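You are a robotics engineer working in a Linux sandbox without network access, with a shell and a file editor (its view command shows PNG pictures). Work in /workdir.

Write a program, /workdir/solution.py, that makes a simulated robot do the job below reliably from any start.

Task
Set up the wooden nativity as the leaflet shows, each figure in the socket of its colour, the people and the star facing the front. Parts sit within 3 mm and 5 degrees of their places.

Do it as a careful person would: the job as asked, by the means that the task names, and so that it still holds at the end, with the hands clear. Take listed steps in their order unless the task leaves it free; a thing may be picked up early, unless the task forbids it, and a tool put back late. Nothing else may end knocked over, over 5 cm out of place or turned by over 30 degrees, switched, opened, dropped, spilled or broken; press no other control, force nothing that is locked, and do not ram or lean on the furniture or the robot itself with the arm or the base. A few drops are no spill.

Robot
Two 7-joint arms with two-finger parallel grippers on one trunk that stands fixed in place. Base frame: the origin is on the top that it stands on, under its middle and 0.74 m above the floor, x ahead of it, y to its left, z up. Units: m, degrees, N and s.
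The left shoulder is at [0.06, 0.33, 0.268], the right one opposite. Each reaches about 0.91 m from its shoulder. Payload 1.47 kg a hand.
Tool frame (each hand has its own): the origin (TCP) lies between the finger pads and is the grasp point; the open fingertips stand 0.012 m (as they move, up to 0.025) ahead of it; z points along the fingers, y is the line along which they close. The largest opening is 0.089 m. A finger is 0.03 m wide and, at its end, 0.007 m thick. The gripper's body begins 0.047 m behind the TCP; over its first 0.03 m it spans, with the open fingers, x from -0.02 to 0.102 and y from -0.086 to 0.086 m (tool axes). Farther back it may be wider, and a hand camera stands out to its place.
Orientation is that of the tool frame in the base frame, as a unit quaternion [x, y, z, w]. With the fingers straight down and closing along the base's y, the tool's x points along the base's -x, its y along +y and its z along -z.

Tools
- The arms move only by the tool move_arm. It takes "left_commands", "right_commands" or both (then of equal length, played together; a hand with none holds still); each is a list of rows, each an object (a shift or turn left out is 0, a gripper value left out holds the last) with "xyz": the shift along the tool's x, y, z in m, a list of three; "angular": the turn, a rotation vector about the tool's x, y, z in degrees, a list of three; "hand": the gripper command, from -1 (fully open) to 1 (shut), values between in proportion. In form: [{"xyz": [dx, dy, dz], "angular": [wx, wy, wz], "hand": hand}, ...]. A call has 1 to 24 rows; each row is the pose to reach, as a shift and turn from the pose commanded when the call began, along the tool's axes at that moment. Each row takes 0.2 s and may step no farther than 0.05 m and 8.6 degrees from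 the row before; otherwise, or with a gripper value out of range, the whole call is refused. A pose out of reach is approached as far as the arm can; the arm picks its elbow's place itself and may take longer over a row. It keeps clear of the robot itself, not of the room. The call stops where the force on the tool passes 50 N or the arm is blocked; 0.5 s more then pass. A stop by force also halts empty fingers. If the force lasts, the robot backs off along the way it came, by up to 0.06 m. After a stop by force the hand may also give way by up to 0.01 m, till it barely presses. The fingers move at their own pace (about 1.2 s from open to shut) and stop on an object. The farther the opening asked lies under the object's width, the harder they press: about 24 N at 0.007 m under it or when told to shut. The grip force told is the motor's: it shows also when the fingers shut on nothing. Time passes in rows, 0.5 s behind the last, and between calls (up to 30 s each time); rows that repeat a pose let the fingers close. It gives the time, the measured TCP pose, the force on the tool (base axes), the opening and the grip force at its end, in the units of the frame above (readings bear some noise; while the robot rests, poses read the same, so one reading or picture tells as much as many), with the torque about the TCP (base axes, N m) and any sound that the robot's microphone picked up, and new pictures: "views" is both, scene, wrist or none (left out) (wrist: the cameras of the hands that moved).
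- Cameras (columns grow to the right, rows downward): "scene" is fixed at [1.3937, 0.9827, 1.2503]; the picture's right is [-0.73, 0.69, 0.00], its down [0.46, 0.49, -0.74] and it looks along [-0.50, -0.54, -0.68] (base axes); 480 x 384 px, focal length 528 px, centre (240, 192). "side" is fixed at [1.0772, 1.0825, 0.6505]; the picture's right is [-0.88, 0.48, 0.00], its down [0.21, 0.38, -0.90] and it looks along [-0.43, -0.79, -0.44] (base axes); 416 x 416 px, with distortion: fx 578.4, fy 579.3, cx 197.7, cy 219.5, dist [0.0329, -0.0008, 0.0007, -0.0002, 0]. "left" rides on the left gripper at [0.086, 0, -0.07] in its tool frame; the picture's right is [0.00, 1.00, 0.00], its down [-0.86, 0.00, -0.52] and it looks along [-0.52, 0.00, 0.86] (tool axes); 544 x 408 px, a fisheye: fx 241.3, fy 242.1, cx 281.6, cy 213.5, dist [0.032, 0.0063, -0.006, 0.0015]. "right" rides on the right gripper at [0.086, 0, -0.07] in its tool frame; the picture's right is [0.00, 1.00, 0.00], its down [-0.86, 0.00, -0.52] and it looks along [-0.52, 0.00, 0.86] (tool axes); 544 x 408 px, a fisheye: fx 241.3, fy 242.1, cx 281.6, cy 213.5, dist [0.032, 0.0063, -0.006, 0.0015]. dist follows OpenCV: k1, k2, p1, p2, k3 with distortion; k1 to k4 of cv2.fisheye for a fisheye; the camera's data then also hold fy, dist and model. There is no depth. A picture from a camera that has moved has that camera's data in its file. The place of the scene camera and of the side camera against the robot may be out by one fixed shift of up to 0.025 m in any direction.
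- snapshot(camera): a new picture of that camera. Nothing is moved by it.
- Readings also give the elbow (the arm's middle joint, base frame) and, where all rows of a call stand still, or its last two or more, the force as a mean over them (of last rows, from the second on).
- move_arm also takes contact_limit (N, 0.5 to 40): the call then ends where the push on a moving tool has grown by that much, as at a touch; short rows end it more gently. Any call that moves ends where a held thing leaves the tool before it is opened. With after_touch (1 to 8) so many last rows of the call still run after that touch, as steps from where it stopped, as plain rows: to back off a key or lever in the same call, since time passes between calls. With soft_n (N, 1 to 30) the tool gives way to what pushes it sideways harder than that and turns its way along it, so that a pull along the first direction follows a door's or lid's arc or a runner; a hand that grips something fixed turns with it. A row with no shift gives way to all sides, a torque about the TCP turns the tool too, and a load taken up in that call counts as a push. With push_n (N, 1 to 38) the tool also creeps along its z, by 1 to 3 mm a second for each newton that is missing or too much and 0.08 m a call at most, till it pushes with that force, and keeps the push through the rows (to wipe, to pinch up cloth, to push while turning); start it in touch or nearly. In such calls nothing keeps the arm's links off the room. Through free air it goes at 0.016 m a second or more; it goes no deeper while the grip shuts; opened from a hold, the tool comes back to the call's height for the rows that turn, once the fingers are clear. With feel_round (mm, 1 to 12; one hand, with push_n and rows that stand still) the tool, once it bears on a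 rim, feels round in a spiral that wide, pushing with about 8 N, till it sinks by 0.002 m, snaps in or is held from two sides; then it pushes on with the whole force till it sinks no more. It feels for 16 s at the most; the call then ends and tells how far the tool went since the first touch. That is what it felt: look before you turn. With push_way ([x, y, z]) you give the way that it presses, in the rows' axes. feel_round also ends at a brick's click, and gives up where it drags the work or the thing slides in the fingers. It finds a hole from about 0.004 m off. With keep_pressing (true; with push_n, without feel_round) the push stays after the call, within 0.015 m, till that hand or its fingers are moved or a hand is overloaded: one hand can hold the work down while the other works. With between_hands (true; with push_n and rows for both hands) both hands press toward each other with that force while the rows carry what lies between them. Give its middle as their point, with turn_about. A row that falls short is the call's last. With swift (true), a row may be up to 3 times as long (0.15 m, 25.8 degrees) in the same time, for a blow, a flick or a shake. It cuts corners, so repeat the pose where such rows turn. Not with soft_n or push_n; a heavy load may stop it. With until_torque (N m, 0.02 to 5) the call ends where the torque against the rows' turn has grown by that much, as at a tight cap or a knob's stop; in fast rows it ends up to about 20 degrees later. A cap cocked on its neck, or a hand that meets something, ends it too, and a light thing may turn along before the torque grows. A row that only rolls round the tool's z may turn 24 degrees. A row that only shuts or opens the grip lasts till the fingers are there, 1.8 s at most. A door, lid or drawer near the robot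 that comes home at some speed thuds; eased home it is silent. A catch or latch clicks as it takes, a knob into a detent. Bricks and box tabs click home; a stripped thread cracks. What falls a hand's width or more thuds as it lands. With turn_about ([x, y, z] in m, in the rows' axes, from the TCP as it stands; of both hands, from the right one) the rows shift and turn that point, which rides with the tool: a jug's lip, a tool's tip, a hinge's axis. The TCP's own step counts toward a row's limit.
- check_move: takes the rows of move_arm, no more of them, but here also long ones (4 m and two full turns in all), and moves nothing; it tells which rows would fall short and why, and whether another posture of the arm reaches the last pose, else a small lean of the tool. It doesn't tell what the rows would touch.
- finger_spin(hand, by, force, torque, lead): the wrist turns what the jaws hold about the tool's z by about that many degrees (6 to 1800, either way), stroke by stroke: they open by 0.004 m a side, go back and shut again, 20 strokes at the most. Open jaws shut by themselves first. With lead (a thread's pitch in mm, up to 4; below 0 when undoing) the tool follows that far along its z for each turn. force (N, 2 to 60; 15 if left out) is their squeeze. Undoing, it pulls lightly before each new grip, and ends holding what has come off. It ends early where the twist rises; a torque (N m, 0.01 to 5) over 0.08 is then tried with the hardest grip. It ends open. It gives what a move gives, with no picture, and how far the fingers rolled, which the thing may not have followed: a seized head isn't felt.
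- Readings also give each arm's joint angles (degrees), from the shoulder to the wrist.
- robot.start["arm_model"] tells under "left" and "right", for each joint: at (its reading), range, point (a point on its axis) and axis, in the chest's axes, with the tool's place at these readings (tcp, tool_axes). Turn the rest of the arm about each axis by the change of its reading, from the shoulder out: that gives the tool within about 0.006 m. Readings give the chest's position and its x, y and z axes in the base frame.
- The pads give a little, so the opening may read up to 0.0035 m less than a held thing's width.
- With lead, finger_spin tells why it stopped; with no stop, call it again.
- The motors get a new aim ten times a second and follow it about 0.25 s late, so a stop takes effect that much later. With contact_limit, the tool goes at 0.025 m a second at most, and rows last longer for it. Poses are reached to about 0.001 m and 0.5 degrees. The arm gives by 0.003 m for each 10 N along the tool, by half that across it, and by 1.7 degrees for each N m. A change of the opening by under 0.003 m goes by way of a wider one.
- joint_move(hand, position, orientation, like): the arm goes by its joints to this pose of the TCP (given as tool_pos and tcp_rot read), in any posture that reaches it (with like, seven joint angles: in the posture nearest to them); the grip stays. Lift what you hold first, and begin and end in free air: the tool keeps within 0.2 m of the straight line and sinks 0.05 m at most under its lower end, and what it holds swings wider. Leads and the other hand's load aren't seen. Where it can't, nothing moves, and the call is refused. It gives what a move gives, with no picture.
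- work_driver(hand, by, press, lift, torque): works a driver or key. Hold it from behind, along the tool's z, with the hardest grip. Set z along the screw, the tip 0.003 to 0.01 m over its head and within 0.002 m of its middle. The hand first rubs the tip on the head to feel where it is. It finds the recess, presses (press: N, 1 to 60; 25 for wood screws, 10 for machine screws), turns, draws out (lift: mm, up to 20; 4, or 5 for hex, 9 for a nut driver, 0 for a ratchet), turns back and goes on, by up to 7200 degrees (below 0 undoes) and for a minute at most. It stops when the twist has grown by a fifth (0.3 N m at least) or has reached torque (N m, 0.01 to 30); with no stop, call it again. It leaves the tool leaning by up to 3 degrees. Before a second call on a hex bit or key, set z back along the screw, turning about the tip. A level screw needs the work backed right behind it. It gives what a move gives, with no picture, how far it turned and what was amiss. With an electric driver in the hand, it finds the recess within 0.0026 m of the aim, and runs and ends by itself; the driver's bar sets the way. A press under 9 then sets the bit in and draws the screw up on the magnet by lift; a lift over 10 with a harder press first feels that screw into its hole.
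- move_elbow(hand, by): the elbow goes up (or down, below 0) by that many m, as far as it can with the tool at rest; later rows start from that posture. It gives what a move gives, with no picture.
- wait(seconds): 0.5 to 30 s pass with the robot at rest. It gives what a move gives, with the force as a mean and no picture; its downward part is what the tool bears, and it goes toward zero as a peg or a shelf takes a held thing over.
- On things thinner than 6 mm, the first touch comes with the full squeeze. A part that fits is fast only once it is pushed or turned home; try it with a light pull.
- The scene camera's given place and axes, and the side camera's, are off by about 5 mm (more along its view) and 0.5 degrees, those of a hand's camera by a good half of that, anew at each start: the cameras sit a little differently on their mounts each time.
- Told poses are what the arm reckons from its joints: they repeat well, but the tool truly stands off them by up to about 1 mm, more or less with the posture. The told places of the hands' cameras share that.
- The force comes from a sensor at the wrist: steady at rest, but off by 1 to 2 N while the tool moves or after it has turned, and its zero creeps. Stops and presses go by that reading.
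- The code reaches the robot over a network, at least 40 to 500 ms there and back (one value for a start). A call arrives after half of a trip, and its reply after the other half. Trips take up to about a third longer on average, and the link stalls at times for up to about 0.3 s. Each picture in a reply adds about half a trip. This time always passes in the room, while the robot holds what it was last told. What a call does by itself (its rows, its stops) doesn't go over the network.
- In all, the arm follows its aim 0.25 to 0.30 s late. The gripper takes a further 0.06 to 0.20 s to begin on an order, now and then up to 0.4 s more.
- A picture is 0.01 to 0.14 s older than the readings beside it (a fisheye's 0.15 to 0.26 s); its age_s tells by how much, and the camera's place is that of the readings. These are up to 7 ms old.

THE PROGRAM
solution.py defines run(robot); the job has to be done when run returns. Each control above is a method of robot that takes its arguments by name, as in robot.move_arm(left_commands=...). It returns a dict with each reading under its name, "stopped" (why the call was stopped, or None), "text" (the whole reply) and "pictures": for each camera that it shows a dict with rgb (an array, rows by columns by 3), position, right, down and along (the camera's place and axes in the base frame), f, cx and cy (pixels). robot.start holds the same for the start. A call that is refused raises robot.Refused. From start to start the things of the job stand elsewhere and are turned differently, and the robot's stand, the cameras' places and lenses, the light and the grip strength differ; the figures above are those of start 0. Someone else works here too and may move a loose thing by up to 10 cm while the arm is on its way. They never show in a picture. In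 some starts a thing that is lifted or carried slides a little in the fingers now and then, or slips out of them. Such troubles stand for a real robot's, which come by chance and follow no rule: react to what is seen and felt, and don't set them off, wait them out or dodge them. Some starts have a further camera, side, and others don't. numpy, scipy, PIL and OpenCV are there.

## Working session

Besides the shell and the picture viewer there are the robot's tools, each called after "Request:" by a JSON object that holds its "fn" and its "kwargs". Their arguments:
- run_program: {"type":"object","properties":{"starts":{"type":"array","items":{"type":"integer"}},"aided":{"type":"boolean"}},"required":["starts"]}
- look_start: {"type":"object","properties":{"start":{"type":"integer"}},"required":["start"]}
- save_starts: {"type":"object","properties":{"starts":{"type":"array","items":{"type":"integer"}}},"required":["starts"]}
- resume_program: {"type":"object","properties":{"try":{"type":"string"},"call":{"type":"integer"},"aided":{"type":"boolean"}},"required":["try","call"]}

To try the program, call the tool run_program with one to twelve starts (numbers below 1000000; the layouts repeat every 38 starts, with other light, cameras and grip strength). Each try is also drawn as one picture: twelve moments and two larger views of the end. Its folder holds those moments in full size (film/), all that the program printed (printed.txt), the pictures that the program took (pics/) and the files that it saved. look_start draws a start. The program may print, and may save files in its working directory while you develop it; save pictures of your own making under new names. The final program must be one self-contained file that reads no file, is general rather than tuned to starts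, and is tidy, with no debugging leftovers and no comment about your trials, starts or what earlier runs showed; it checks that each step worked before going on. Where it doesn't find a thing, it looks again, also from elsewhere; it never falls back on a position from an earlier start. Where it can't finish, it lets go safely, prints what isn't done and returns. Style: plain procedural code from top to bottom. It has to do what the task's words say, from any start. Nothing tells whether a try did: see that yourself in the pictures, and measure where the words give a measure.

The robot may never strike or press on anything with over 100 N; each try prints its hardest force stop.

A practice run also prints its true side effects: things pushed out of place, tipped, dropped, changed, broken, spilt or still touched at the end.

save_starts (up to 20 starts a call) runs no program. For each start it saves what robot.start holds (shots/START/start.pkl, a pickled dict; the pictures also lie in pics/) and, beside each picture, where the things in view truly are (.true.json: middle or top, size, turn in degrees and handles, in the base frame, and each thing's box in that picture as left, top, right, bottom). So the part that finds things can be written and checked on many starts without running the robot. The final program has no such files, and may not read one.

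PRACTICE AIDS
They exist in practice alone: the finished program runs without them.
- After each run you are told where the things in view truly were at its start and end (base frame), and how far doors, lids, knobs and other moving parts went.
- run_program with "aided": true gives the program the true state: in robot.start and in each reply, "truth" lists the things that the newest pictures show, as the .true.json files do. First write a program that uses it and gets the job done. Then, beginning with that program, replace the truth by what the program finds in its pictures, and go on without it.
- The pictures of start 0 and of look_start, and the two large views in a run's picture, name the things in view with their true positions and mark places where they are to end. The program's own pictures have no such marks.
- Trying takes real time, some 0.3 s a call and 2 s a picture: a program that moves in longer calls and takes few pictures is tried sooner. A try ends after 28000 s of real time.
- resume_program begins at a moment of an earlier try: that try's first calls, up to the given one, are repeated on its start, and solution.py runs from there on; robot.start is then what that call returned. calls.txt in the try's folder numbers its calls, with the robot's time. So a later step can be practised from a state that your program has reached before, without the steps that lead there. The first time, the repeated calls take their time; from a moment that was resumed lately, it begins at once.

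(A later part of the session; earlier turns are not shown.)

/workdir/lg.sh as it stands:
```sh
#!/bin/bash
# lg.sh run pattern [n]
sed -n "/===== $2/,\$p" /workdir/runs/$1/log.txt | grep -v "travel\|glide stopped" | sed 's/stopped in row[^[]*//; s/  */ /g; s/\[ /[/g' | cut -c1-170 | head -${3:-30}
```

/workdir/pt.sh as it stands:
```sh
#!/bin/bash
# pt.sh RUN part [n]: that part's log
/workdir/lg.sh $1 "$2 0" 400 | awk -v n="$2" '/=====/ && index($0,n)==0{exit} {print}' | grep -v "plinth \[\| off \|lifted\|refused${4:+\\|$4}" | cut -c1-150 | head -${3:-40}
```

Request:
{"fn": "run_program", "kwargs": {"starts": [229,243,257,244,258,254]}}

```text
start 229: the program ran to its end; ended at 1326 s after 814 calls; force stops 0; side effects: none; picture: runs/033_start229/film.png
truly, at the start (base frame, m): nativity plinth middle [0.536, 0.042, 0.01], turned -178.0 degrees; painted back wall middle [0.431, -0.255, 0.057], turned 90.0 degrees; little fence middle [0.481, -0.305, 0.036], turned 90.0 degrees; stable post middle [0.455, -0.365, 0.066], turned 90.0 degrees; little fence middle [0.481, -0.205, 0.036], turned 90.0 degrees; stable post middle [0.455, -0.145, 0.066], turned 90.0 degrees; straw roof middle [0.618, -0.255, 0.031], turned 90.0 degrees; flowered gable middle [0.71, -0.261, 0.027], turned -100.0 degrees; gilt star middle [0.531, -0.155, 0.03], turned 90.0 degrees; mother figure middle [0.505, 0.369, 0.042], turned 90.0 degrees; father figure middle [0.445, 0.444, 0.042], turned 90.0 degrees; angel figure middle [0.445, 0.294, 0.042], turned 90.0 degrees; red king figure middle [0.505, 0.444, 0.042], turned 90.0 degrees; green king figure middle [0.445, 0.369, 0.042], turned 90.0 degrees; purple king figure middle [0.506, 0.294, 0.042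], turned 90.0 degrees; llama figure middle [0.565, 0.446, 0.044], turned 90.0 degrees
truly, at the end (base frame, m): nativity plinth middle [0.536, 0.041, 0.01], turned -178.0 degrees; painted back wall middle [0.539, -0.036, 0.057], turned -178.0 degrees; little fence middle [0.66, -0.032, 0.036], turned 2.0 degrees; stable post middle [0.609, 0.036, 0.066], turned 86.0 degrees; little fence middle [0.418, -0.041, 0.036], turned 2.0 degrees; stable post middle [0.465, 0.031, 0.066], turned 100.0 degrees; straw roof middle [0.538, 0.001, 0.109], turned -178.0 degrees; flowered gable middle [0.537, 0.033, 0.139], turned -178.0 degrees; gilt star middle [0.536, 0.033, 0.176], turned 2.0 degrees; mother figure middle [0.578, 0.003, 0.042], turned -178.0 degrees; father figure middle [0.497, 0.0, 0.042], turned -178.0 degrees; angel figure middle [0.582, 0.098, 0.042], turned -177.0 degrees; red king figure middle [0.494, 0.096, 0.042], turned -178.0 degrees; green king figure middle [0.449, 0.094, 0.042], turned -179.0 degrees; purple king figure middle [0.405, 0.092, 0.042], turned -178.0 degrees; llama figure middle [0.651, 0.101, 0.044], turned -178.0 degrees
star: dropped
llama: dropped
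green king: dropped
The nativity is set up.

start 243: the program ran to its end; ended at 1877 s after 893 calls; force stops 0; side effects: none; picture: runs/033_start243/film.png
truly, at the start (base frame, m): nativity plinth middle [0.536, -0.056, 0.01], turned -176.0 degrees; painted back wall middle [0.431, -0.355, 0.057], turned 90.0 degrees; little fence middle [0.481, -0.405, 0.036], turned 90.0 degrees; stable post middle [0.455, -0.465, 0.066], turned 90.0 degrees; little fence middle [0.481, -0.305, 0.036], turned 90.0 degrees; stable post middle [0.455, -0.245, 0.066], turned 90.0 degrees; straw roof middle [0.618, -0.355, 0.031], turned 90.0 degrees; flowered gable middle [0.32, -0.479, 0.027], turned -97.0 degrees; gilt star middle [0.531, -0.255, 0.03], turned 90.0 degrees; mother figure middle [0.513, 0.27, 0.042], turned 90.0 degrees; father figure middle [0.453, 0.345, 0.042], turned 90.0 degrees; angel figure middle [0.452, 0.195, 0.042], turned 90.0 degrees; red king figure middle [0.513, 0.345, 0.042], turned 90.0 degrees; green king figure middle [0.453, 0.27, 0.042], turned 90.0 degrees; purple king figure middle [0.513, 0.195, 0.042], turned 90.0 degrees; llama figure middle [0.573, 0.347, 0.044], turned 90.0 degrees
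truly, at the end (base frame, m): nativity plinth middle [0.538, -0.056, 0.01], turned -175.0 degrees; painted back wall middle [0.544, -0.134, 0.057], turned -175.0 degrees; little fence middle [0.424, -0.144, 0.036], turned -175.0 degrees; stable post middle [0.467, -0.07, 0.066], turned 103.0 degrees; little fence middle [0.665, -0.124, 0.036], turned 5.0 degrees; stable post middle [0.611, -0.058, 0.066], turned 81.0 degrees; straw roof middle [0.541, -0.097, 0.109], turned -175.0 degrees; flowered gable middle [0.539, -0.064, 0.139], turned -175.0 degrees; gilt star middle [0.539, -0.065, 0.176], turned 5.0 degrees; mother figure middle [0.582, -0.093, 0.042], turned -176.0 degrees; father figure middle [0.501, -0.099, 0.042], turned -176.0 degrees; angel figure middle [0.582, 0.003, 0.042], turned -174.0 degrees; red king figure middle [0.494, -0.004, 0.042], turned -176.0 degrees; green king figure middle [0.448, -0.007, 0.042], turned -175.0 degrees; purple king figure middle [0.404, -0.011, 0.042], turned -175.0 degrees; llama figure middle [0.65, 0.009, 0.044], turned -175.0 degrees
baby: stopped (left hand): the held thing left the tool; the commanded pose is now the measured one
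ox: dropped
gable: dropped
red king: dropped
red king: stopped (right hand): the held thing left the tool; the commanded pose is now the measured one
The nativity is set up.

start 257: the program ran to its end; ended at 1498 s after 863 calls; force stops 0; side effects: none; picture: runs/033_start257/film.png
truly, at the start (base frame, m): nativity plinth middle [0.546, 0.018, 0.01], turned -176.0 degrees; painted back wall middle [0.431, -0.255, 0.057], turned 90.0 degrees; little fence middle [0.481, -0.305, 0.036], turned 90.0 degrees; stable post middle [0.455, -0.365, 0.066], turned 90.0 degrees; little fence middle [0.481, -0.205, 0.036], turned 90.0 degrees; stable post middle [0.455, -0.145, 0.066], turned 90.0 degrees; straw roof middle [0.618, -0.255, 0.031], turned 90.0 degrees; flowered gable middle [0.483, -0.472, 0.027], turned 15.0 degrees; gilt star middle [0.531, -0.155, 0.03], turned 90.0 degrees; mother figure middle [0.513, 0.37, 0.042], turned 90.0 degrees; father figure middle [0.453, 0.445, 0.042], turned 90.0 degrees; angel figure middle [0.452, 0.295, 0.042], turned 90.0 degrees; red king figure middle [0.513, 0.445, 0.042], turned 90.0 degrees; green king figure middle [0.453, 0.37, 0.042], turned 90.0 degrees; purple king figure middle [0.513, 0.295, 0.042], turned 90.0 degrees; llama figure middle [0.573, 0.447, 0.044], turned 90.0 degrees
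truly, at the end (base frame, m): nativity plinth middle [0.546, 0.018, 0.01], turned -176.0 degrees; painted back wall middle [0.551, -0.06, 0.057], turned -176.0 degrees; little fence middle [0.672, -0.052, 0.036], turned 4.0 degrees; stable post middle [0.619, 0.015, 0.066], turned 90.0 degrees; little fence middle [0.431, -0.067, 0.036], turned 4.0 degrees; stable post middle [0.475, 0.005, 0.066], turned 75.0 degrees; straw roof middle [0.549, -0.023, 0.109], turned -176.0 degrees; flowered gable middle [0.548, 0.011, 0.139], turned -176.0 degrees; gilt star middle [0.547, 0.011, 0.176], turned 4.0 degrees; mother figure middle [0.59, -0.019, 0.042], turned -176.0 degrees; father figure middle [0.508, -0.025, 0.042], turned -176.0 degrees; angel figure middle [0.591, 0.076, 0.042], turned -176.0 degrees; red king figure middle [0.502, 0.071, 0.042], turned -176.0 degrees; green king figure middle [0.457, 0.069, 0.042], turned -177.0 degrees; purple king figure middle [0.413, 0.065, 0.042], turned -176.0 degrees; llama figure middle [0.659, 0.081, 0.044], turned -176.0 degrees
gable: dropped
star: dropped
angel: dropped
The nativity is set up.

start 244: the program ran to its end; ended at 1111 s after 678 calls; force stops 0; side effects: none; picture: runs/033_start244/film.png
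truly, at the start (base frame, m): nativity plinth middle [0.48, -0.12, 0.01], turned 6.0 degrees; painted back wall middle [0.381, -0.415, 0.057], turned 90.0 degrees; little fence middle [0.431, -0.465, 0.036], turned 90.0 degrees; stable post middle [0.405, -0.525, 0.066], turned 90.0 degrees; little fence middle [0.431, -0.365, 0.036], turned 90.0 degrees; stable post middle [0.405, -0.305, 0.066], turned 90.0 degrees; straw roof middle [0.568, -0.415, 0.031], turned 90.0 degrees; flowered gable middle [0.301, -0.512, 0.027], turned 73.0 degrees; gilt star middle [0.481, -0.315, 0.03], turned 90.0 degrees; mother figure middle [0.463, 0.22, 0.042], turned 90.0 degrees; father figure middle [0.403, 0.295, 0.042], turned 90.0 degrees; angel figure middle [0.402, 0.145, 0.042], turned 90.0 degrees; red king figure middle [0.462, 0.313, 0.042], turned -75.0 degrees; green king figure middle [0.403, 0.22, 0.042], turned 90.0 degrees; purple king figure middle [0.463, 0.145, 0.042], turned 90.0 degrees; llama figure middle [0.523, 0.297, 0.044], turned 90.0 degrees
truly, at the end (base frame, m): nativity plinth middle [0.481, -0.12, 0.01], turned 6.0 degrees; painted back wall middle [0.473, -0.042, 0.057], turned 6.0 degrees; little fence middle [0.593, -0.029, 0.036], turned -174.0 degrees; stable post middle [0.552, -0.104, 0.066], turned 103.0 degrees; little fence middle [0.411, -0.411, 0.022], turned -34.0 degrees; stable post middle [0.409, -0.119, 0.066], turned 101.0 degrees; straw roof middle [0.568, -0.415, 0.031], turned 90.0 degrees; flowered gable middle [0.301, -0.512, 0.027], turned 73.0 degrees; gilt star middle [0.481, -0.315, 0.03], turned 90.0 degrees; mother figure middle [0.437, -0.085, 0.042], turned 6.0 degrees; father figure middle [0.518, -0.075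, 0.042], turned 6.0 degrees; angel figure middle [0.44, -0.179, 0.042], turned 6.0 degrees; red king figure middle [0.527, -0.171, 0.042], turned 5.0 degrees; green king figure middle [0.572, -0.166, 0.042], turned 5.0 degrees; purple king figure middle [0.617, -0.161, 0.042], turned 6.0 degrees; llama figure middle [0.372, -0.188, 0.044], turned 6.0 degrees
baby: dropped
wall: stopped (right hand): the held thing left the tool; the commanded pose is now the measured one
left fence: dropped
left fence: it is no longer where it was
left fence: it is no longer where it was
left fence: it is no longer where it was
right fence: it is no longer where it was
left post: dropped
Not done: left fence, roof, gable, star

start 258: the program ran to its end; ended at 2138 s after 1210 calls; force stops 0; side effects: none; picture: runs/033_start258/film.png
truly, at the start (base frame, m): nativity plinth middle [0.557, -0.101, 0.01], turned 1.0 degrees; painted back wall middle [0.434, -0.354, 0.057], turned 89.0 degrees; little fence middle [0.483, -0.405, 0.036], turned 89.0 degrees; stable post middle [0.456, -0.465, 0.066], turned 89.0 degrees; little fence middle [0.486, -0.305, 0.036], turned 89.0 degrees; stable post middle [0.461, -0.245, 0.066], turned 89.0 degrees; straw roof middle [0.621, -0.358, 0.031], turned 89.0 degrees; flowered gable middle [0.355, -0.341, 0.027], turned -92.0 degrees; gilt star middle [0.537, -0.257, 0.03], turned 89.0 degrees; mother figure middle [0.513, 0.27, 0.042], turned 90.0 degrees; father figure middle [0.453, 0.345, 0.042], turned 90.0 degrees; angel figure middle [0.452, 0.195, 0.042], turned 90.0 degrees; red king figure middle [0.513, 0.345, 0.042], turned 90.0 degrees; green king figure middle [0.453, 0.27, 0.042], turned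 90.0 degrees; purple king figure middle [0.513, 0.195, 0.042], turned 90.0 degrees; llama figure middle [0.573, 0.347, 0.044], turned 90.0 degrees
truly, at the end (base frame, m): nativity plinth middle [0.558, -0.102, 0.01], turned 2.0 degrees; painted back wall middle [0.555, -0.024, 0.057], turned 2.0 degrees; little fence middle [0.677, -0.02, 0.036], turned -179.0 degrees; stable post middle [0.629, -0.092, 0.066], turned 103.0 degrees; little fence middle [0.435, -0.028, 0.036], turned 2.0 degrees; stable post middle [0.486, -0.096, 0.066], turned 94.0 degrees; straw roof middle [0.557, -0.061, 0.109], turned 1.0 degrees; flowered gable middle [0.558, -0.095, 0.139], turned 2.0 degrees; gilt star middle [0.558, -0.095, 0.176], turned -172.0 degrees; mother figure middle [0.516, -0.063, 0.042], turned 1.0 degrees; father figure middle [0.598, -0.061, 0.042], turned 1.0 degrees; angel figure middle [0.634, -0.333, 0.02], turned -67.0 degrees; red king figure middle [0.599, -0.156, 0.042], turned 1.0 degrees; green king figure middle [0.644, -0.155, 0.042], turned 2.0 degrees; purple king figure middle [0.689, -0.154, 0.042], turned 2.0 degrees; llama figure middle [0.443, -0.161, 0.044], turned 3.0 degrees
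manger: it is no longer where it was
mother: dropped
roof: it did not come up
roof: it does not go in
star: dropped
angel: dropped
angel: there is no grip for it
angel: there is no grip for it
angel: there is no grip for it
Not done: angel

start 254: the program ran to its end; ended at 1370 s after 820 calls; force stops 0; side effects: none; picture: runs/033_start254/film.png
truly, at the start (base frame, m): nativity plinth middle [0.498, -0.043, 0.01], turned -3.0 degrees; painted back wall middle [0.381, -0.305, 0.057], turned 90.0 degrees; little fence middle [0.431, -0.355, 0.036], turned 90.0 degrees; stable post middle [0.405, -0.415, 0.066], turned 90.0 degrees; little fence middle [0.431, -0.255, 0.036], turned 90.0 degrees; stable post middle [0.405, -0.195, 0.066], turned 90.0 degrees; straw roof middle [0.568, -0.305, 0.031], turned 90.0 degrees; flowered gable middle [0.293, -0.32, 0.027], turned 67.0 degrees; gilt star middle [0.481, -0.205, 0.03], turned 90.0 degrees; mother figure middle [0.463, 0.32, 0.042], turned 90.0 degrees; father figure middle [0.403, 0.395, 0.042], turned 90.0 degrees; angel figure middle [0.402, 0.245, 0.042], turned 90.0 degrees; red king figure middle [0.463, 0.395, 0.042], turned 90.0 degrees; green king figure middle [0.403, 0.32, 0.042], turned 90.0 degrees; purple king figure middle [0.463, 0.245, 0.042], turned 90.0 degrees; llama figure middle [0.532, 0.409, 0.044], turned 30.0 degrees
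truly, at the end (base frame, m): nativity plinth middle [0.499, -0.043, 0.01], turned -3.0 degrees; painted back wall middle [0.504, 0.035, 0.057], turned -3.0 degrees; little fence middle [0.383, 0.041, 0.036], turned 177.0 degrees; stable post middle [0.428, -0.031, 0.066], turned 95.0 degrees; little fence middle [0.624, 0.029, 0.036], turned -3.0 degrees; stable post middle [0.572, -0.038, 0.066], turned 92.0 degrees; straw roof middle [0.501, -0.001, 0.109], turned -3.0 degrees; flowered gable middle [0.5, -0.035, 0.139], turned -3.0 degrees; gilt star middle [0.499, -0.034, 0.176], turned -3.0 degrees; mother figure middle [0.461, -0.001, 0.042], turned -3.0 degrees; father figure middle [0.543, -0.005, 0.042], turned -3.0 degrees; angel figure middle [0.449, -0.096, 0.042], turned -3.0 degrees; red king figure middle [0.536, -0.101, 0.042], turned -3.0 degrees; green king figure middle [0.582, -0.104, 0.042], turned -4.0 degrees; purple king figure middle [0.626, -0.106, 0.042], turned -3.0 degrees; llama figure middle [0.38, -0.093, 0.044], turned -3.0 degrees
baby: dropped
left fence: dropped
left post: dropped
The nativity is set up.
```

```bash
cd /workdir; ./pt.sh 033_start258 star 70 "travel\|plinth" | cut -c1-200; echo; ./pt.sh 033_start258 roof 70 "travel\|plinth" | cut -c1-200
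```

```text
1352.0 ===== star 0
1352.0 plan right final 5 [-0. -0. 46.63] [0. 0. -1.] [-1. 0. 0.] 2 1.916697 [0. 0.]
1360.0 see star [-0.59 1.13 0. ] [0. 0. 4.15] sup 0.7 79 plain inf rival 0.68
1360.0 neighbours
1365.3 shut 6.0 0.64 0.03 [0.4 -0.1 -0.4]
1372.3 DROP star 0.99 [558.55 -102.55 220.5 ]
1375.6 TROUBLE star dropped
1375.6 ===== star 1
1391.9 free [567.63 -182.95 30.93] 100.51 0.74 3641.01 | standing 0.34 898.86
1391.9 search star [567.63 -182.95 30.93] -149.41 100.51 sup 0.74 190.0 col 2.21 plain inf
1410.1 free [567.83 -183. 30.86] 100.0 0.7 4061.36 | standing 0.7 4060.73
1410.1 search star [567.85 -183.01 30.89] -149.41 100.06 sup 0.7 181.15 col 2.31 plain inf
1410.1 neighbours
1410.1 plan right VIA90 16.6 [0. 22. 0.] [-0. -1. -0.] [0. 0. -1.] 84 17.984844 [0. 0. 0. 0.]
1439.8 see star [0.25 -0.14 0. ] [-0. -0. 0.7] sup 0.68 100 plain inf rival 0.72
1439.8 neighbours
1445.1 shut 16.8 0.25 -0.58 [0. -0.1 0.2]
1451.6 held [-0.6 0.29 0.07 -0. -0.03 0. ] 0.6 54 | slid [-2.8 0.06 -1.7 ] [-0. 0.02 0. ] 0.63 1
1470.8 held [-0.59 0.49 0.1 -0. 0.02 0. ] 0.52 91 | slid [-0.36 0.65 0.76] [-0.27 0.1 0.82] 0.57 2
1475.5 held [-0.02 -0.09 -0.01 0. -0.05 0. ] 0.64 49 | slid [-2.87 -0.2 -2.75] [0. 0.77 0. ] 0.67 1
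1477.9 insert 0 [-0.14 -0.49 -0.18] [-0.13 -0.05 0.16] [-0.2 -0.1 0.1]
1481.1 ===== star 2
1494.5 free [558.53 -259.29 19.09] 100.29 0.76 5486.83 | standing 0.41 1864.0
1494.5 search star [558.53 -259.29 19.09] -89.1 100.29 sup 0.76 286.45 col 2.02 plain inf
1494.5 neighbours
1494.5 plan right final 16.6 [0. 23.69 15.42] [0. -0.71 -0.71] [0. 0.71 -0.71] 72 16.14522 [0. 3.13]
1513.1 see star [-0.29 0.2 -0. ] [-0. -0. -0.57] sup 0.73 109 plain inf rival 0.75
1513.1 neighbours
1519.5 shut 17.2 0.08 0.88 [0. 0.5 0.9]
1530.7 held [-0.03 -0.09 0.03 0. 0. 0. ] 0.67 76 | slid [0.42 -0.11 0.84] [0. 4.87 0. ] 0.75 1
1530.7 held [-0.03 -0.09 0.03 0. 0. 0. ] 0.67 76 | slid [0.42 -0.11 0.84] [0. 4.87 0. ] 0.75 1
1546.6 held [0.08 0.1 0.05 -0. 0.06 -0. ] 0.69 77 | slid [-0.11 0.09 0.21] [-0. 4.23 0. ] 0.75 1
1550.6 insert 0 [0.62 0.33 2.49] [0.21 0.01 -0.18] [0.1 -0.2 0.8]
1554.0 wiggled [0.63 0.1 2.34] [0.11 -0.19 -0.01] [0.2 -0.1 3.8]
1558.2 wiggled [0.53 0.01 2.24] [0.11 -0.19 -0.01] [-0.2 0. 3.4]
1560.6 pushed [0.72 -0.12 2.07] [0.04 -0.32 -0.13] [0.2 0. 8.3]
1564.2 wiggled [0.51 0.01 2.23] [0.14 -0.22 -0.08] [0.2 0. 3.6]
1568.4 ===== star 3
1576.0 see star [0.93 -0.83 -0.77] [0.45 -0.33 2.99] sup 0.69 120 plain inf rival 0.72
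1587.5 free [558.23 -95.55 166.29] 179.9 0.6 1521.38 | standing 0.69 4946.22
1587.5 search star [558.38 -95.43 153.87] -174.23 0.17 sup 0.69 307.7 col 1.75 plain inf
1587.5 neighbours
1591.8 see star [-0.02 0.53 0.94] [-0.91 -0.24 2.46] sup 0.77 143 plain inf rival 0.77

 956.2 ===== roof 0
 962.3 see roof [-2.21 0.14 -0. ] [-0. -0. -0.28] sup 0.58 316 plain 37.88 rival 0.51
 962.3 plan right VIA0 6 [-110.21 29.53 3. ] [0.97 -0.26 0. ] [-0.26 -0.97 0. ] 567 42.21892 [0. 0. 0. 0.]
 969.9 see roof [1.77 0.26 -0. ] [-0. -0. 0.16] sup 0.75 252 plain 23.15 rival 0.68
 969.9 neighbours
 975.7 shut 16.0 -0.49 0.54 [-0.1 -0.5 2. ]
 978.3 scoop 6.0 [1.7 -0.1 -0.7]
 995.0 held [0.04 0.2 0.29 -0.01 -0.09 0. ] 0.6 196 | slid [2.36 1.77 0.32] [-0.04 -0.25 -0.17] 0.62 1
1007.3 held [-0.14 0.16 0.42 -0.01 -0.11 -0. ] 0.5 198 | slid [17.23 10.99 1.54] [-0.14 0.15 -0.06] 0.57 1
1013.2 insert 0 [-1.13 -0.07 20.53] [-2.44 8.75 0.11] [0.2 0. -0.6]
1020.8 ===== roof 1
1027.5 see roof [-1.85 1.58 0. ] [0. -0. 0.95] sup 0.2 314 plain 1.16 rival 0.33
1038.4 free [446.23 -422.91 18.16] 0.26 0.73 63400.52 | standing 0.73 62776.75
1038.4 search roof [446.12 -422.87 18. ] 28.08 0.0 sup 0.73 831.45 col 2.4 plain 54.08
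1038.4 neighbours
1046.2 see roof [0.48 0.29 -0. ] [-0. -0. 0.08] sup 0.74 354 plain 39.17 rival 0.48
1046.2 plan right final 6 [-98.29 -58.69 3. ] [0.71 0.71 0. ] [0.71 -0.71 0. ] 273 24.694378 [0. 2.78]
1054.8 see roof [-0.79 0.07 -0. ] [-0. -0. -0.04] sup 0.8 311 plain 19.81 rival 0.64
1054.8 neighbours
1060.8 shut 15.6 0.15 -0.2 [-0.6 -0.4 1.9]
1063.5 scoop 6.0 [1.8 0. -0.1]
1065.7 TROUBLE roof it did not come up
1065.7 ===== roof 2
1081.6 free [458.45 -406. 18.34] 0.27 0.76 66881.77 | standing 0.75 65961.41
1081.6 search roof [458.31 -405.93 18. ] 24.56 0.0 sup 0.75 869.3 col 2.24 plain 59.53
1081.6 neighbours
1089.2 see roof [0.32 0.05 -0. ] [-0. -0. -0.06] sup 0.75 353 plain 39.03 rival 0.48
1089.2 plan right final 6 [-101.67 -54.89 3. ] [0.26 0.97 0. ] [0.97 -0.26 0. ] 275 24.87472 [0. 3.01]
1096.7 see roof [0.09 -0.28 -0. ] [-0. -0. 0.03] sup 0.8 286 plain 22.92 rival 0.68
1096.7 neighbours
1102.9 shut 14.4 0.36 -0.21 [-0.3 -1. 3.2]
1105.3 scoop 6.0 [1.1 0.4 -0.8]
1117.7 held [0.09 2.04 2.46 -0.01 1.05 0.01] 0.54 308 | slid [0.63 1.67 4.09] [0.09 1.7 0.31] 0.74 1
1129.3 held [0.3 -0.32 0.6 0. -0.03 0. ] 0.78 310 | slid [0.29 -0.31 0.7 ] [0.08 0.01 0.02] 0.78 1
1132.4 insert 0 [1.2 -0.09 16.81] [-0.06 -0.29 0.06] [-0.3 -0.2 1.1]
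1135.8 wiggled [0.31 0.02 17.06] [0.18 -0.39 0.15] [-0.4 -0.1 3.1]
1140.0 wiggled [0.61 0.01 17.05] [0.18 -0.39 0.15] [-0.4 -0.2 3.1]
1150.2 held [-0.27 -0.07 0.37 0. -0.08 0. ] 0.79 312 | slid [-0.36 -0.48 0.59] [-0.14 0. 0.11] 0.78 1
1152.8 insert 1 [0.52 0.15 17.38] [-0.11 -0.09 -0.07] [0.1 -0.5 0.8]
1156.2 wiggled [0.45 0.21 17.8 ] [0.19 -0.37 0.01] [-0.1 -0.4 3.3]
1160.4 wiggled [0.45 0.21 17.8 ] [0.19 -0.37 0.01] [-0.1 0. 3.1]
1163.7 insert 2 [0.22 0.18 17.9 ] [0.21 -0.12 -0.07] [-0.2 -0.4 0.5]
1167.1 wiggled [0.79 -0.01 17.39] [0.48 0.18 -0.06] [0.1 -0.6 3. ]
1171.3 wiggled [0.39 0.01 17.39] [0.48 0.18 -0.06] [0.1 -0.1 3. ]
1174.5 insert 3 [0.75 0.1 18.36] [0.17 -0.53 0.01] [0.2 0.1 1. ]
1177.9 wiggled [0.65 -0.06 18.13] [0.18 -0.45 0.09] [-0.4 0. 3.7]
1182.1 wiggled [0.73 -0.05 17.86] [0.12 -0.28 0.1 ] [0.3 0.4 3.2]
1185.3 insert 4 [0.68 0.73 17.86] [0.03 -0.27 0.09] [0. 0.1 1.1]
1188.7 wiggled [1.17 0.9 18.1 ] [0.27 -0.37 0.02] [-0.2 0.1 2.9]
1192.9 wiggled [0.8 1.16 18.41] [0.41 -0.63 0.1 ] [0.2 -0.2 4.6]
1196.1 insert 5 [0.23 -0.06 18.2 ] [0.27 -0.37 0.02] [0. -0.1 1. ]
1199.5 wiggled [0.25 0.09 18.51] [0.41 -0.63 0.1 ] [-0.4 -0.4 2.9]
1203.7 wiggled [0.67 0.37 18.51] [0.41 -0.63 0.1 ] [-0.2 -0.4 3.3]
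1204.7 TROUBLE roof it does not go in
1204.7 ===== roof 3
1220.8 held [0.36 -0.81 0.14 -0.01 0.17 -0.02] 0.77 264 | slid [0.42 -1.22 0.19] [-0.37 0.15 -0.18] 0.81 1
1235.1 held [-0.02 -0.23 -0.17 -0.01 0.02 -0. ] 0.63 264 | slid [-0.37 -1.5 0.65] [-0.23 0.21 0.26] 0.64 1
1237.6 insert 0 [0.63 2.14 19.08] [-12.94 2.79 -0.13] [-0.2 -0.3 -0.6]
1248.8 see roof [0.93 -1.58 -0. ] [-0. 0. -1.77] sup 0.44 325 plain 38.23 rival 0.5
1259.7 free [631.9 -363.87 18.77] 13.15 0.76 73030.66 | standing 0.5 45213.35
1259.7 search roof [631.9 -363.87 18.77] -1.91 13.15 sup 0.76 724.3 col 2.68 plain 50.01
1259.7 neighbours
1259.7 plan right final 6 [42.13 -59.12 3. ] [0.26 0.97 0. ] [0.97 -0.26 0. ] 58 20.27958 [0. 2.72]
1270.0 see roof [-0.42 -0.19 -0. ] [-0. 0. -0.21] sup 0.79 185 plain 10.51 rival 0.66
1270.0 neighbours
1275.7 shut 10.4 -0.08 0.48 [0.7 -0.4 2.9]
1277.9 scoop 6.0 [-0.1 -1.3 -0.8]
1291.6 held [1.08 1.08 1.72 -0. -0.74 -0.01] 0.79 302 | slid [1.41 1.47 1.9 ] [-0.07 -0.96 0.05] 0.82 1
1301.6 held [0.02 -0.22 -0.45 -0. 0.11 0. ] 0.81 299 | slid [0.01 -0.56 -0.41] [-0.04 0.12 -0.07] 0.81 1
1306.4 insert 0 [0.35 -0.6 0.1 ] [0.08 0.07 0.19] [0.3 0.6 -0.5]
```

```bash
cd /workdir && ./pt.sh 033_start244 "left fence" 60 "travel\|plinth" | cut -c1-200; echo; ./pt.sh 033_start258 angel 30 "travel\|plinth" | cut -c1-200; cat src/40_find.py
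```

```text
 515.0 ===== left fence 0
 515.0 plan right final 8 [0. 0. 60.78] [0. -0. -1.] [1. 0. 0.] 2 2.8195622 [0. 0.]
 518.9 see left fence [-0.03 -0.2 -0. ] [-0. 0. -0.81] sup 0.76 115 plain inf rival 0.71
 518.9 neighbours
 524.7 shut 8.1 0.84 -0.52 [-0.6 -0.2 -0.5]
 529.7 DROP left fence 0.65 [425.59 -368.65 94.34]
 533.8 TROUBLE left fence dropped
 533.8 ===== left fence 1
 547.8 free [427.42 -388.31 21.86] 90.36 0.7 9673.58 | standing 0.34 1848.38
 547.8 search left fence [427.42 -388.31 21.86] -34.1 90.36 sup 0.7 582.3 col 1.16 plain inf
 547.8 neighbours right fe 0.30/399
 547.8 plan right VIA0:right_fence 8 [-11.04 0. 58.28] [0.26 -0. -0.97] [0.97 0. 0.26] 18 6.6434355 [0. 0.]
 566.2 see right fence [-0.18 -1.85 0. ] [0. -0. -0.11] sup 0.57 104 plain inf rival 0.71
 566.2 TROUBLE left fence it is no longer where it was
 566.2 ===== left fence 2
 579.0 free [389.03 -393.11 20.23] 90.71 0.45 6504.39 | standing 0.7 11260.07
 579.0 search left fence [427.47 -388.53 22.07] -33.98 90.82 sup 0.7 593.4 col 1.39 plain inf
 579.0 neighbours right fe 0.29/476
 579.0 plan right VIA0:right_fence 8 [-11.04 0. 58.28] [0.26 -0. -0.97] [0.97 0. 0.26] 18 6.6434355 [0. 0.]
 596.1 see right fence [0.09 -2.09 -0. ] [0. 0. -0.52] sup 0.5 106 plain inf rival 0.67
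 596.1 TROUBLE left fence it is no longer where it was
 596.1 ===== left fence 3
 610.5 free [427.24 -388.44 21.92] 90.69 0.72 14753.01 | standing 0.72 14864.0
 610.5 search left fence [427.29 -388.49 21.9 ] -34.05 90.69 sup 0.72 535.5 col 1.58 plain inf
 610.5 neighbours right fe 0.33/662
 610.5 plan right VIA0:right_fence 8 [-11.04 0. 58.28] [0.26 -0. -0.97] [0.97 0. 0.26] 18 6.6434355 [0. 0.]
 627.5 see right fence [-0.14 -2.31 -0. ] [0. 0. -0.02] sup 0.52 105 plain inf rival 0.7
 627.5 TROUBLE left fence it is no longer where it was

1643.8 ===== angel 0
1662.5 free [415.95 218.31 19.39] 97.4 0.62 6625.83 | standing 0.63 6673.85
1662.5 search angel [415.94 218.29 19.38] 141.4 97.34 sup 0.63 740.65 col 0.74 plain inf
1662.5 neighbours
1662.5 plan right VIA0 24.2 [-0. -16.47 24.13] [0. 0.97 -0.26] [-0. 0.26 0.97] 70 18.420181 [1.43 0. ]
1685.4 see angel [0.4 -1.14 -0. ] [-0. 0. -0.32] sup 0.73 309 plain inf rival 0.58
1685.4 neighbours
1690.8 shut 24.0 -0.52 -0.83 [-0.1 0.3 3. ]
1700.3 DROP angel 0.51 [478.21 132.72 310.52]
1704.0 TROUBLE angel dropped
1704.0 ===== angel 1
1726.7 free [614.59 83.72 13.03] 92.69 0.6 1570.0 | standing 0.31 115.84
1726.7 search angel [614.59 83.72 13.03] 22.9 92.69 sup 0.6 305.4 col 0.55 plain inf
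1747.0 free [615.98 83.16 12.34] 91.63 0.67 4425.33 | standing 0.66 4391.96
1747.0 search angel [615.97 83.15 12.32] 17.81 91.63 sup 0.66 454.4 col 0.95 plain inf
1747.0 neighbours
1747.0 plan right VIA90 24.2 [-19.23 5.15 7. ] [0.97 -0.26 -0. ] [-0. 0. -1.] 25 22.125973 [0. 0. 0. 0.]
1779.5 see angel [-0.57 -2.54 0. ] [0. 0. 0.68] sup 0.7 199 plain inf rival 0.64
1779.5 neighbours
1785.3 shut 23.6 0.33 0.26 [0.1 -0.3 0.2]
1792.3 held [-0.41 0.57 -0.02 -0. 0.03 -1.16] 0.58 174 | slid [-2.61 0.64 -1.72] [-0.01 5.14 -1.21] 0.68 1
1802.8 held [-0.25 0.56 0.09 -0. 0.26 -2.61] 0.54 271 | slid [-1.38 0.88 -0.2 ] [-0.86 4.24 -0.18] 0.71 2
1807.8 held [0.05 -0.24 -0.05 0. 0.06 0.76] 0.7 171 | slid [-0.52 -0.27 -0.8 ] [0. 0.42 0.76] 0.7 1
1810.3 insert 0 [0.21 -0.11 -0.08] [0.05 -0.11 -0.19] [0.3 -0.1 -0.4]
1813.6 ===== angel 2
1825.8 free [664.36 -322.02 20.05] 90.47 0.72 3621.97 | standing 0.23 39.43
1825.8 search angel [664.36 -322.02 20.05] -67.98 90.47 sup 0.72 317.7 col 0.53 plain inf
1825.8 neighbours
1825.8 TROUBLE angel there is no grip for it
1825.8 ===== angel 3
# ---------------------------------------------------------------- finding things

def in_the_way(job, thing):
    """What can hide a thing, as (shape, pose): the other known things, and the hand that holds it."""
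    return ([(other.shape, other.pose) for other in job.things.values() if other is not thing and other.pose is not None]
            + [(hand_shape(arm.grip.width), arm.tool) for arm in job.arms.values() if arm.load is thing])


def depth_picture(view, others):
    """For each pixel: the distance to the known thing that it shows, and that thing's number."""
    depths = np.where(view.clear, 2000, 0).astype(np.float32)
    owners = np.full(depths.shape, -1, np.int8)
    for number, (shape, pose) in enumerate(others):
        points = moved(pose, shape.skin.points)
        pixels = project(view, points)
        seen = look_up(view.clear, pixels)
        is_slab = shape.high[2] < 30 and shape.radius > 150
        if seen.any() and not is_slab:
            distances = np.linalg.norm(points[seen] - view.pose[:3, 3], axis=1)
            spots = np.full(depths.shape, 2000, np.float32)
            np.minimum.at(spots, nearest_pixels(spots, pixels[seen]), distances)
            spread = np.sqrt(shape.skin.area / len(points)) * view.focal[0] / np.median(distances)
            spots = cv2.erode(spots, np.ones((2 * round(0.7 * spread) + 1,) * 2))
            owners[spots < depths] = number
            depths = np.minimum(depths, spots)
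    return depths, owners


def colour_clues(shape, view, others):
    """A view with the odds for each of a shape's paints, as against the ground and the known things."""
    shares, used = paint_shares(), np.unique(shape.skin.paints)
    grounds = [number for number in map(PAINTS.index, GROUNDS) if number not in used]
    anything, likes = shares.mean(0)[view.tints] + 1e-6, shares[grounds][:, view.tints]
    nearby = [cv2.blur(share, (61, 61)) + 0.01 for share in likes / (likes.sum(0) + anything)]
    wanted = (0.8 * shares[used] + 0.15 * shares[used].mean(0))[:, view.tints]
    odds = np.log(0.25 + wanted / ((likes * nearby).sum(0) + 0.6 * anything))
    depths, owners = depth_picture(view, others)
    explained = np.array([shares[np.unique(other.skin.paints)].max(0) for other, _ in others] + [0 * shares[0]])
    explained, width = explained[owners, view.tints] + 1e-6, int(90 * view.focal[0] / view.pose[2, 3])
    for paint, picture in zip(used, odds):
        if shape.radius < 92:
            picture -= np.maximum(cv2.blur(picture, (width, width)) + 0.5, 0)
        np.minimum(picture, np.log(np.maximum(shares[paint][view.tints] / explained, 1)), out=picture)
    return Record(view=view, odds=odds, depths=depths, lines=view.lines * (owners < 0))


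def colour_score(shape, poses, clues, count):
    """For each pose: how strongly the colours speak for the shape there, and how many pixels it covers."""
    skin, turns = shape.skin, poses[:, :3, :3].swapaxes(1, 2)
    points, normals = skin.points[:count] @ turns + poses[:, None, :3, 3], skin.normals[:count] @ turns
    paints, score, covered = np.unique(skin.paints, return_inverse=True)[1][:count], 0, 0
    for clue in clues:
        rays, pixels = clue.view.pose[:3, 3] - points, nearest_pixels(clue.depths, project(clue.view, points))
        distances = np.sqrt(np.einsum("ijk,ijk->ij", rays, rays))
        areas = np.maximum(np.einsum("ijk,ijk->ij", rays, normals), 0) / distances / np.maximum(distances, 150) ** 2
        areas *= (distances < clue.depths[pixels] - 4) * (clue.view.focal[0] ** 2 * skin.area / len(paints))
        score = score + (areas * clue.odds[(paints, *pixels)]).sum(1)
        covered = covered + areas.sum(1)
    return score, covered


def line_score(shape, poses, clues, count):
    """For each pose: how well the lines in the pictures run along the shape's sharp and painted edges."""
    edges, turns = shape.edges, poses[:, :3, :3].swapaxes(1, 2)
    run = np.cumsum(edges.lengths * (edges.sharp | edges.flat))
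    chosen = np.searchsorted(run, (np.arange(count) + 0.5) * run[-1] / count)
    points, ways = edges.points[chosen] @ turns + poses[:, None, :3, 3], edges.ways[chosen] @ turns
    normals, score = [shape.normals[faces] @ turns for faces in edges.faces[chosen].T], 0
    for clue in clues:
        front, back = (np.einsum("ijk,ijk->ij", clue.view.pose[:3, 3] - points, sides) > 0 for sides in normals)
        pixels = project(clue.view, points)
        along = (project(clue.view, points + ways) - pixels) @ (1, 1j) + 1e-6
        lines = (look_up(clue.lines, pixels) * along.conj() / along).real
        score += (lines * abs(along) * (front | back)).sum(1) * run[-1] / count
    return score


def as_poses(rotations, positions=0):
    poses = np.tile(np.eye(4), (len(rotations), 1, 1))
    poses[:, :3, :3], poses[:, :3, 3] = rotations.as_matrix(), positions
    return poses


def likely_poses(job, thing, clues, area, fallen):
    """A few poses in an area that the pictures speak for: standing ones, or else any at all.

    Guesses begin with one point of the skin at a spot where the views agree on its paint, and the
    best of them are bred for some rounds.
    """
    shape, random, room = thing.shape, job.random, surroundings(job, thing)
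    flips = Rotation.create_group("O" if fallen else "C2")
    freedom = np.array([fallen, fallen, 1])

    def levels(spots):
        return np.where(random.random(len(spots)) < 0.5, thing.level, ground(room, spots, rim=0))

    def scores(poses, samples, with_lines):
        return np.concatenate([colour_score(shape, batch, clues, samples)[0]
                               + (3 * line_score(shape, batch, clues, samples) if with_lines else 0)
                               for batch in np.array_split(poses, len(poses) * samples // 15000 + 1)])

    x0, x1, y0, y1 = area
    count = int((x1 - x0) * (y1 - y0) / (2 if fallen else 6)) + 20000
    anchors = random.integers(0, len(shape.skin.points), count)
    spots = random.uniform((x0, y0, 0), (x1, y1, 0), (count, 3))
    spots[:, 2] = levels(spots) + (random.exponential(10 + shape.radius / 6, count) if fallen else shape.skin.points[anchors, 2])
    paints, heat = np.unique(shape.skin.paints, return_inverse=True)[1][anchors], np.zeros(count)
    for clue in clues:
        pixels = nearest_pixels(clue.depths, project(clue.view, spots))
        in_front = np.linalg.norm(spots - clue.view.pose[:3, 3], axis=1) < clue.depths[pixels] - 4
        heat += clue.odds[(paints, *pixels)] * in_front
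    hottest = np.argsort(-heat)[:count // 12]
    cells = np.c_[spots[hottest] // (shape.radius / 8), paints[hottest]]
    hottest = np.repeat(hottest[np.sort(np.unique(cells, axis=0, return_index=True)[1])[:500]], 50 if fallen else 15)
    count = len(hottest)
    poses = as_poses(Rotation.from_rotvec(random.uniform(-np.pi, np.pi, (count, 1)) * UP)
                     * Rotation.from_rotvec(random.normal(0, 0.5, (count, 3)) * random.random((count, 1)) * fallen)
                     * flips[random.integers(0, len(flips), count)])
    poses[:, :3, 3] = spots[hottest] - (poses[:, :3, :3] @ shape.skin.points[anchors[hottest], :, None])[..., 0]

    step, detail = min(shape.radius / 3, 9 + shape.radius / 20), 1 + int(shape.radius / 70)
    pivot = shift(*shape.middle * (1, 1, fallen))
    hubs = [shape.middle] + [shape.skin.points[shape.skin.paints == paint].mean(0)
                             for paint in np.unique(shape.skin.paints[:20]) if fallen]
    mistakes = inverse(pivot) @ [about(hub, flip) for hub in hubs for flip in flips.as_rotvec(degrees=True)] @ pivot
    rounds = [(25, 70, 1), (50, 25, 0.6), (80, 14, 0.35), (120, 9, 0.2), (200, 7, 0.1)]
    for samples, kept, scatter in sorted(rounds * (1 + fallen)) + [(300, 5, 0)]:
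        poses, best = poses[np.argsort(-scores(poses, samples * detail, scatter < 1))] @ pivot, []
        while len(poses) and len(best) < kept * (1 + fallen):
            best.append(poses[0])
            poses = poses[(np.linalg.norm(poses[:, :3, 3] - poses[0, :3, 3], axis=1) > step)
                          | (np.linalg.norm(poses[:, :3, :3] - poses[0, :3, :3], axis=(1, 2)) > 1.2)]
        children = np.repeat(best, 24, axis=0)
        turns, shifts = random.normal(0, scatter, (2, len(children), 3))
        turns = Rotation.from_rotvec(turns * freedom * 25 / detail / (1 + fallen), degrees=True)
        children[:, :3, :3] = turns.as_matrix() @ children[:, :3, :3]
        children[:, :3, 3] += shifts * step * ((0.45, 0.45, 0.45) if fallen else (0.7, 0.7, 0))
        children[::5] = children[::5] @ random.choice(mistakes, len(children[::5]))
        if fallen:
            children[:, 2, 3] = np.clip(children[:, 2, 3], 3, ground(room, children[:, :3, 3]) + shape.radius + 10)
        else:
            children[::3, 2, 3] = levels(children[::3, :3, 3])
        poses = np.r_[best, children] @ inverse(pivot)
    return poses[:len(best)]


def turn_to_marks(thing, pose, views, others):
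    """Turn a thing about its axis to where its painted marks show; also tell how plainly they do."""
    shape, edges = thing.shape, thing.shape.edges
    points, faces = edges.points[edges.flat], edges.faces[edges.flat, 0]
    outward = np.cross(edges.ways[edges.flat], shape.normals[faces])
    outward *= np.sign(((points - shape.corners[faces].mean(1)) * outward).sum(1))[:, None]
    expected = unit(np.log(LIT[edges.paints[edges.flat, 0]] / LIT[edges.paints[edges.flat, 1]]))
    yaws = np.arange(0, 360, 2 if thing.kind in PEOPLE else 180)
    poses = np.array([pose @ turn(z=yaw) for yaw in yaws])
    turns, scores = poses[:, :3, :3].swapaxes(1, 2), np.zeros(len(poses))
    inner, outer = ((points + aside * outward) @ turns + pose[:3, 3] for aside in (-1.1, 1.6))
    for view in views:
        rays, pixels = view.pose[:3, 3] - inner, project(view, inner)
        distances = np.linalg.norm(rays, axis=2)
        weights = np.maximum((rays * (shape.normals[faces] @ turns)).sum(2) / distances - 0.2, 0)
        weights *= (distances < look_up(depth_picture(view, others)[0], pixels)) * (view.focal[0] / distances) ** 2
        contrast = np.log((sample(view.light, pixels) + 0.005) / (sample(view.light, project(view, outer)) + 0.005))
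        scores += (weights * (np.tanh(2 * (contrast * expected).sum(2)) - 0.2)) @ edges.lengths[edges.flat]
    best = scores.argmax()
    return poses[best], scores[best] - scores[abs((yaws - yaws[best] + 180) % 360 - 180) > 35].max()


def is_fallen(pose):
    return tilt(pose) > 6


def refit(job, thing, pose, views, reaches=(5, 3), seated=False):
    """Fit a thing that stands or lies somewhere; plain tells how surely the views show its front."""
    others, plain, frame = in_the_way(job, thing), np.inf, None
    nearest = min(gap(view.pose, pose)[0] for view in views)
    views = [view for view in views if gap(view.pose, pose)[0] < max(1.6 * nearest, 380) + thing.shape.radius]
    play = (0.5, 0.5, 1.5, 1, 1, 8) if seated else (3, 3, 0, 0, 0, 8)
    if tilt(pose) > 1.5 and not seated:
        play = (3, 3, 3, 4, 4, 8) if len(views) > 1 else (3, 3, 0, 0, 0, 8)
        frame = shift(*moved(pose, thing.shape.middle))
    found = fit(thing.shape, pose, views, play, others, frame, reaches)
    if thing.kind in MARKED:
        turned, plain = turn_to_marks(thing, found.pose, views, others)
        found = fit(thing.shape, turned, views, play, others, frame, (3,))
    found.plain = plain
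    return found


def without_leaflet(job, view):
    """A view with the leaflet blanked out, as its print shows all the parts."""
    leaflet = job.things["leaflet"]
    return Record(**{**vars(view), "clear": view.clear & (depth_picture(view, [(leaflet.shape, leaflet.pose)])[1] < 0)})


def search(job, thing, views, area=TABLE, fallen=False):
    """Look in some views for a thing that stands, or that may also have fallen: the best fit, or None."""
    shape, room, views = thing.shape, surroundings(job, thing), [without_leaflet(job, view) for view in views]
    clues = [colour_clues(shape, view, in_the_way(job, thing)) for view in views]

    def judged(pose):
        found = refit(job, thing, pose, views)
        (score,), (covered,) = colour_score(shape, found.pose[None], clues, 1500)
        cloud = moved(found.pose, shape.cloud)
        found.colour = score / (covered + 30)
        gaps, heights = room.tree.query(cloud)[0], cloud[:, 2] - ground(room, cloud)
        is_unique = thing.kind not in ("post", "fence") and found.support > 0.58
        apart = is_unique or (gaps < 4).mean() < (0.9 if thing.kind in ("baby", "gable") else 0.25)
        at_rest = cloud[:, 2].min() > -5 and min(gaps.min(), abs(heights).min(), cloud[:, 2].min() - thing.level) < 8
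        enough = 0.33 if found.colour > 1.6 and not is_fallen(found.pose) else max(0.4, 0.3 - found.colour)
        found.sound = apart and at_rest and found.count > 60 and found.support > enough
        found.merit = (score + 8 * (found.support - 0.25) * found.count) * found.support
        return found

    def best_of(fits):
        return max(fits, key=lambda found: (found.sound, found.merit))

    fits = [judged(pose) for pose in [*likely_poses(job, thing, clues, area, False), thing.pose] if pose is not None]
    pose = best_of(fits).pose
    ray = sum(unit(view.pose[:3, 3] - pose[:3, 3]) / gap(view.pose, pose)[0] ** 3 for view in views)
    fits += [judged(shift(*ray / ray[2] * (level - pose[2, 3])) @ pose)
             for level in (thing.level, float(ground(room, pose[:3, 3], rim=0)))]
    best = best_of(fits + [judged(pose @ about(shape.middle, 180 * UP))])
    if fallen:
        fits, roll = [], 90 * np.eye(3)[np.argmax(shape.high - shape.middle)]
        for _ in range(5):
            free = best_of(map(judged, likely_poses(job, thing, clues, area, True)))
            fits += [judged(free.pose @ about(shape.middle, flip)) for flip in (*180 * np.eye(4, 3), roll, -roll)]
            free = best_of(fits)
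            if any(found.sound and found.support > 0.58 for found in (free, best)):
                break
        note(job, "  free", free.pose[:3, 3], tilt(free.pose), free.support, free.merit, "| standing", best.support, best.merit)  #D
        if thing.kind == "roof" and tilt(free.pose) > 90:
            free = judged(free.pose @ about(shape.middle, (0, 180, 0)))
        if np.radians(tilt(free.pose)) * shape.radius < 2.5:
            free = judged(shift(*free.pose[:3, 3]) @ turn(z=heading(free.pose[:3, 0])))
        if not best.sound or (free.sound and free.merit > best.merit and free.support > best.support + 0.04):
            best = free
    job.last = best  #D
    note(job, "search", thing.name, best.pose[:3, 3], heading(best.pose[:3, 0]), tilt(best.pose), "sup", best.support, best.count, "col", best.colour, "plain", best.plain)  #D
    return best if best.sound else None


def pattern(light, clear, blurs):
    """How much lighter or darker than its surroundings each pixel is, between -1 and 1."""
    shade, clear = np.log(light.sum(2) + 0.01), clear.astype(np.float32)
    fine, coarse = (gaussian_filter(shade * clear, blur) / (gaussian_filter(clear, blur) + 1e-6) for blur in blurs)
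    return np.tanh(6 * (fine - coarse)) * clear


def search_plinth(views, yaws=np.arange(0, 360, 1.5), least=0.3):
    """Find the plinth, roughly: where its sockets match the dark spots in a plan of the table; or None."""
    step, (x0, x1, y0, y1) = 3, TABLE
    spots = np.moveaxis(np.mgrid[x0:x1:step, y0:y1:step, 20:21], 0, -1)[:, :, 0]
    plans = [(sample(view.light, project(view, spots)), look_up(view.clear, project(view, spots))) for view in views]
    plan = sum(pattern(*plan, (0.7, 4)) for plan in plans) / (sum(clear for _, clear in plans) + 0.5)

    def match(yaw):
        sockets = np.zeros((129, 129))
        for outline in sockets_of_plinth():
            corners = (outline @ turn(z=yaw)[:2, :2].T)[:, ::-1] / step + 64
            cv2.fillConvexPoly(sockets, corners.round().astype(np.int32), 1)
        sockets = gaussian_filter(sockets, 3) - sockets
        scores = cv2.filter2D(plan, -1, sockets / abs(sockets).sum(), borderType=cv2.BORDER_CONSTANT)
        return scores.max(), shift(*spots.reshape(-1, 3)[scores.argmax(), :2]) @ turn(z=yaw)

    score, pose = max(map(match, yaws), key=lambda guess: guess[0])
    search_plinth.info = score  #D
    return pose if score > least else None


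def search_leaflet(shape, left_views, right_views):
    """Find the leaflet, which the arms have to clear: the slope on whose print both hands agree."""
    for view in left_views + right_views:
        view.pattern = pattern(view.light, view.clear, (2.5, 8))
    sheet = moved(turn(x=-LEAFLET_LEAN), np.mgrid[-440:441:10, :1, 20:270:10].T[:, 0])

    def agreement(x, yaw):
        pose = shift(x) @ turn(z=yaw)
        left, right = (np.mean([sample(view.pattern, project(view, moved(pose, sheet))) for view in views], 0)
                       for views in (left_views, right_views))
        along = np.convolve((left * right).mean(0), np.ones(42) / 42, "same")
        return along.max(), pose @ shift(sheet[0, along.argmax(), 0])

    score, pose = max((agreement(x, yaw) for x in range(140, 460, 5) for yaw in range(44, 137, 2)),
                      key=lambda guess: guess[0])
    fits = [fit(shape, pose @ shift(aside), left_views + right_views, (6, 1, 0, 0, 0, 1), frame=pose)
            for aside in range(-42, 43, 7)]
    search_leaflet.info = score, pose, [f.support for f in fits]  #D
    return max(fits, key=lambda found: found.support).pose if score > 0.06 else None
```

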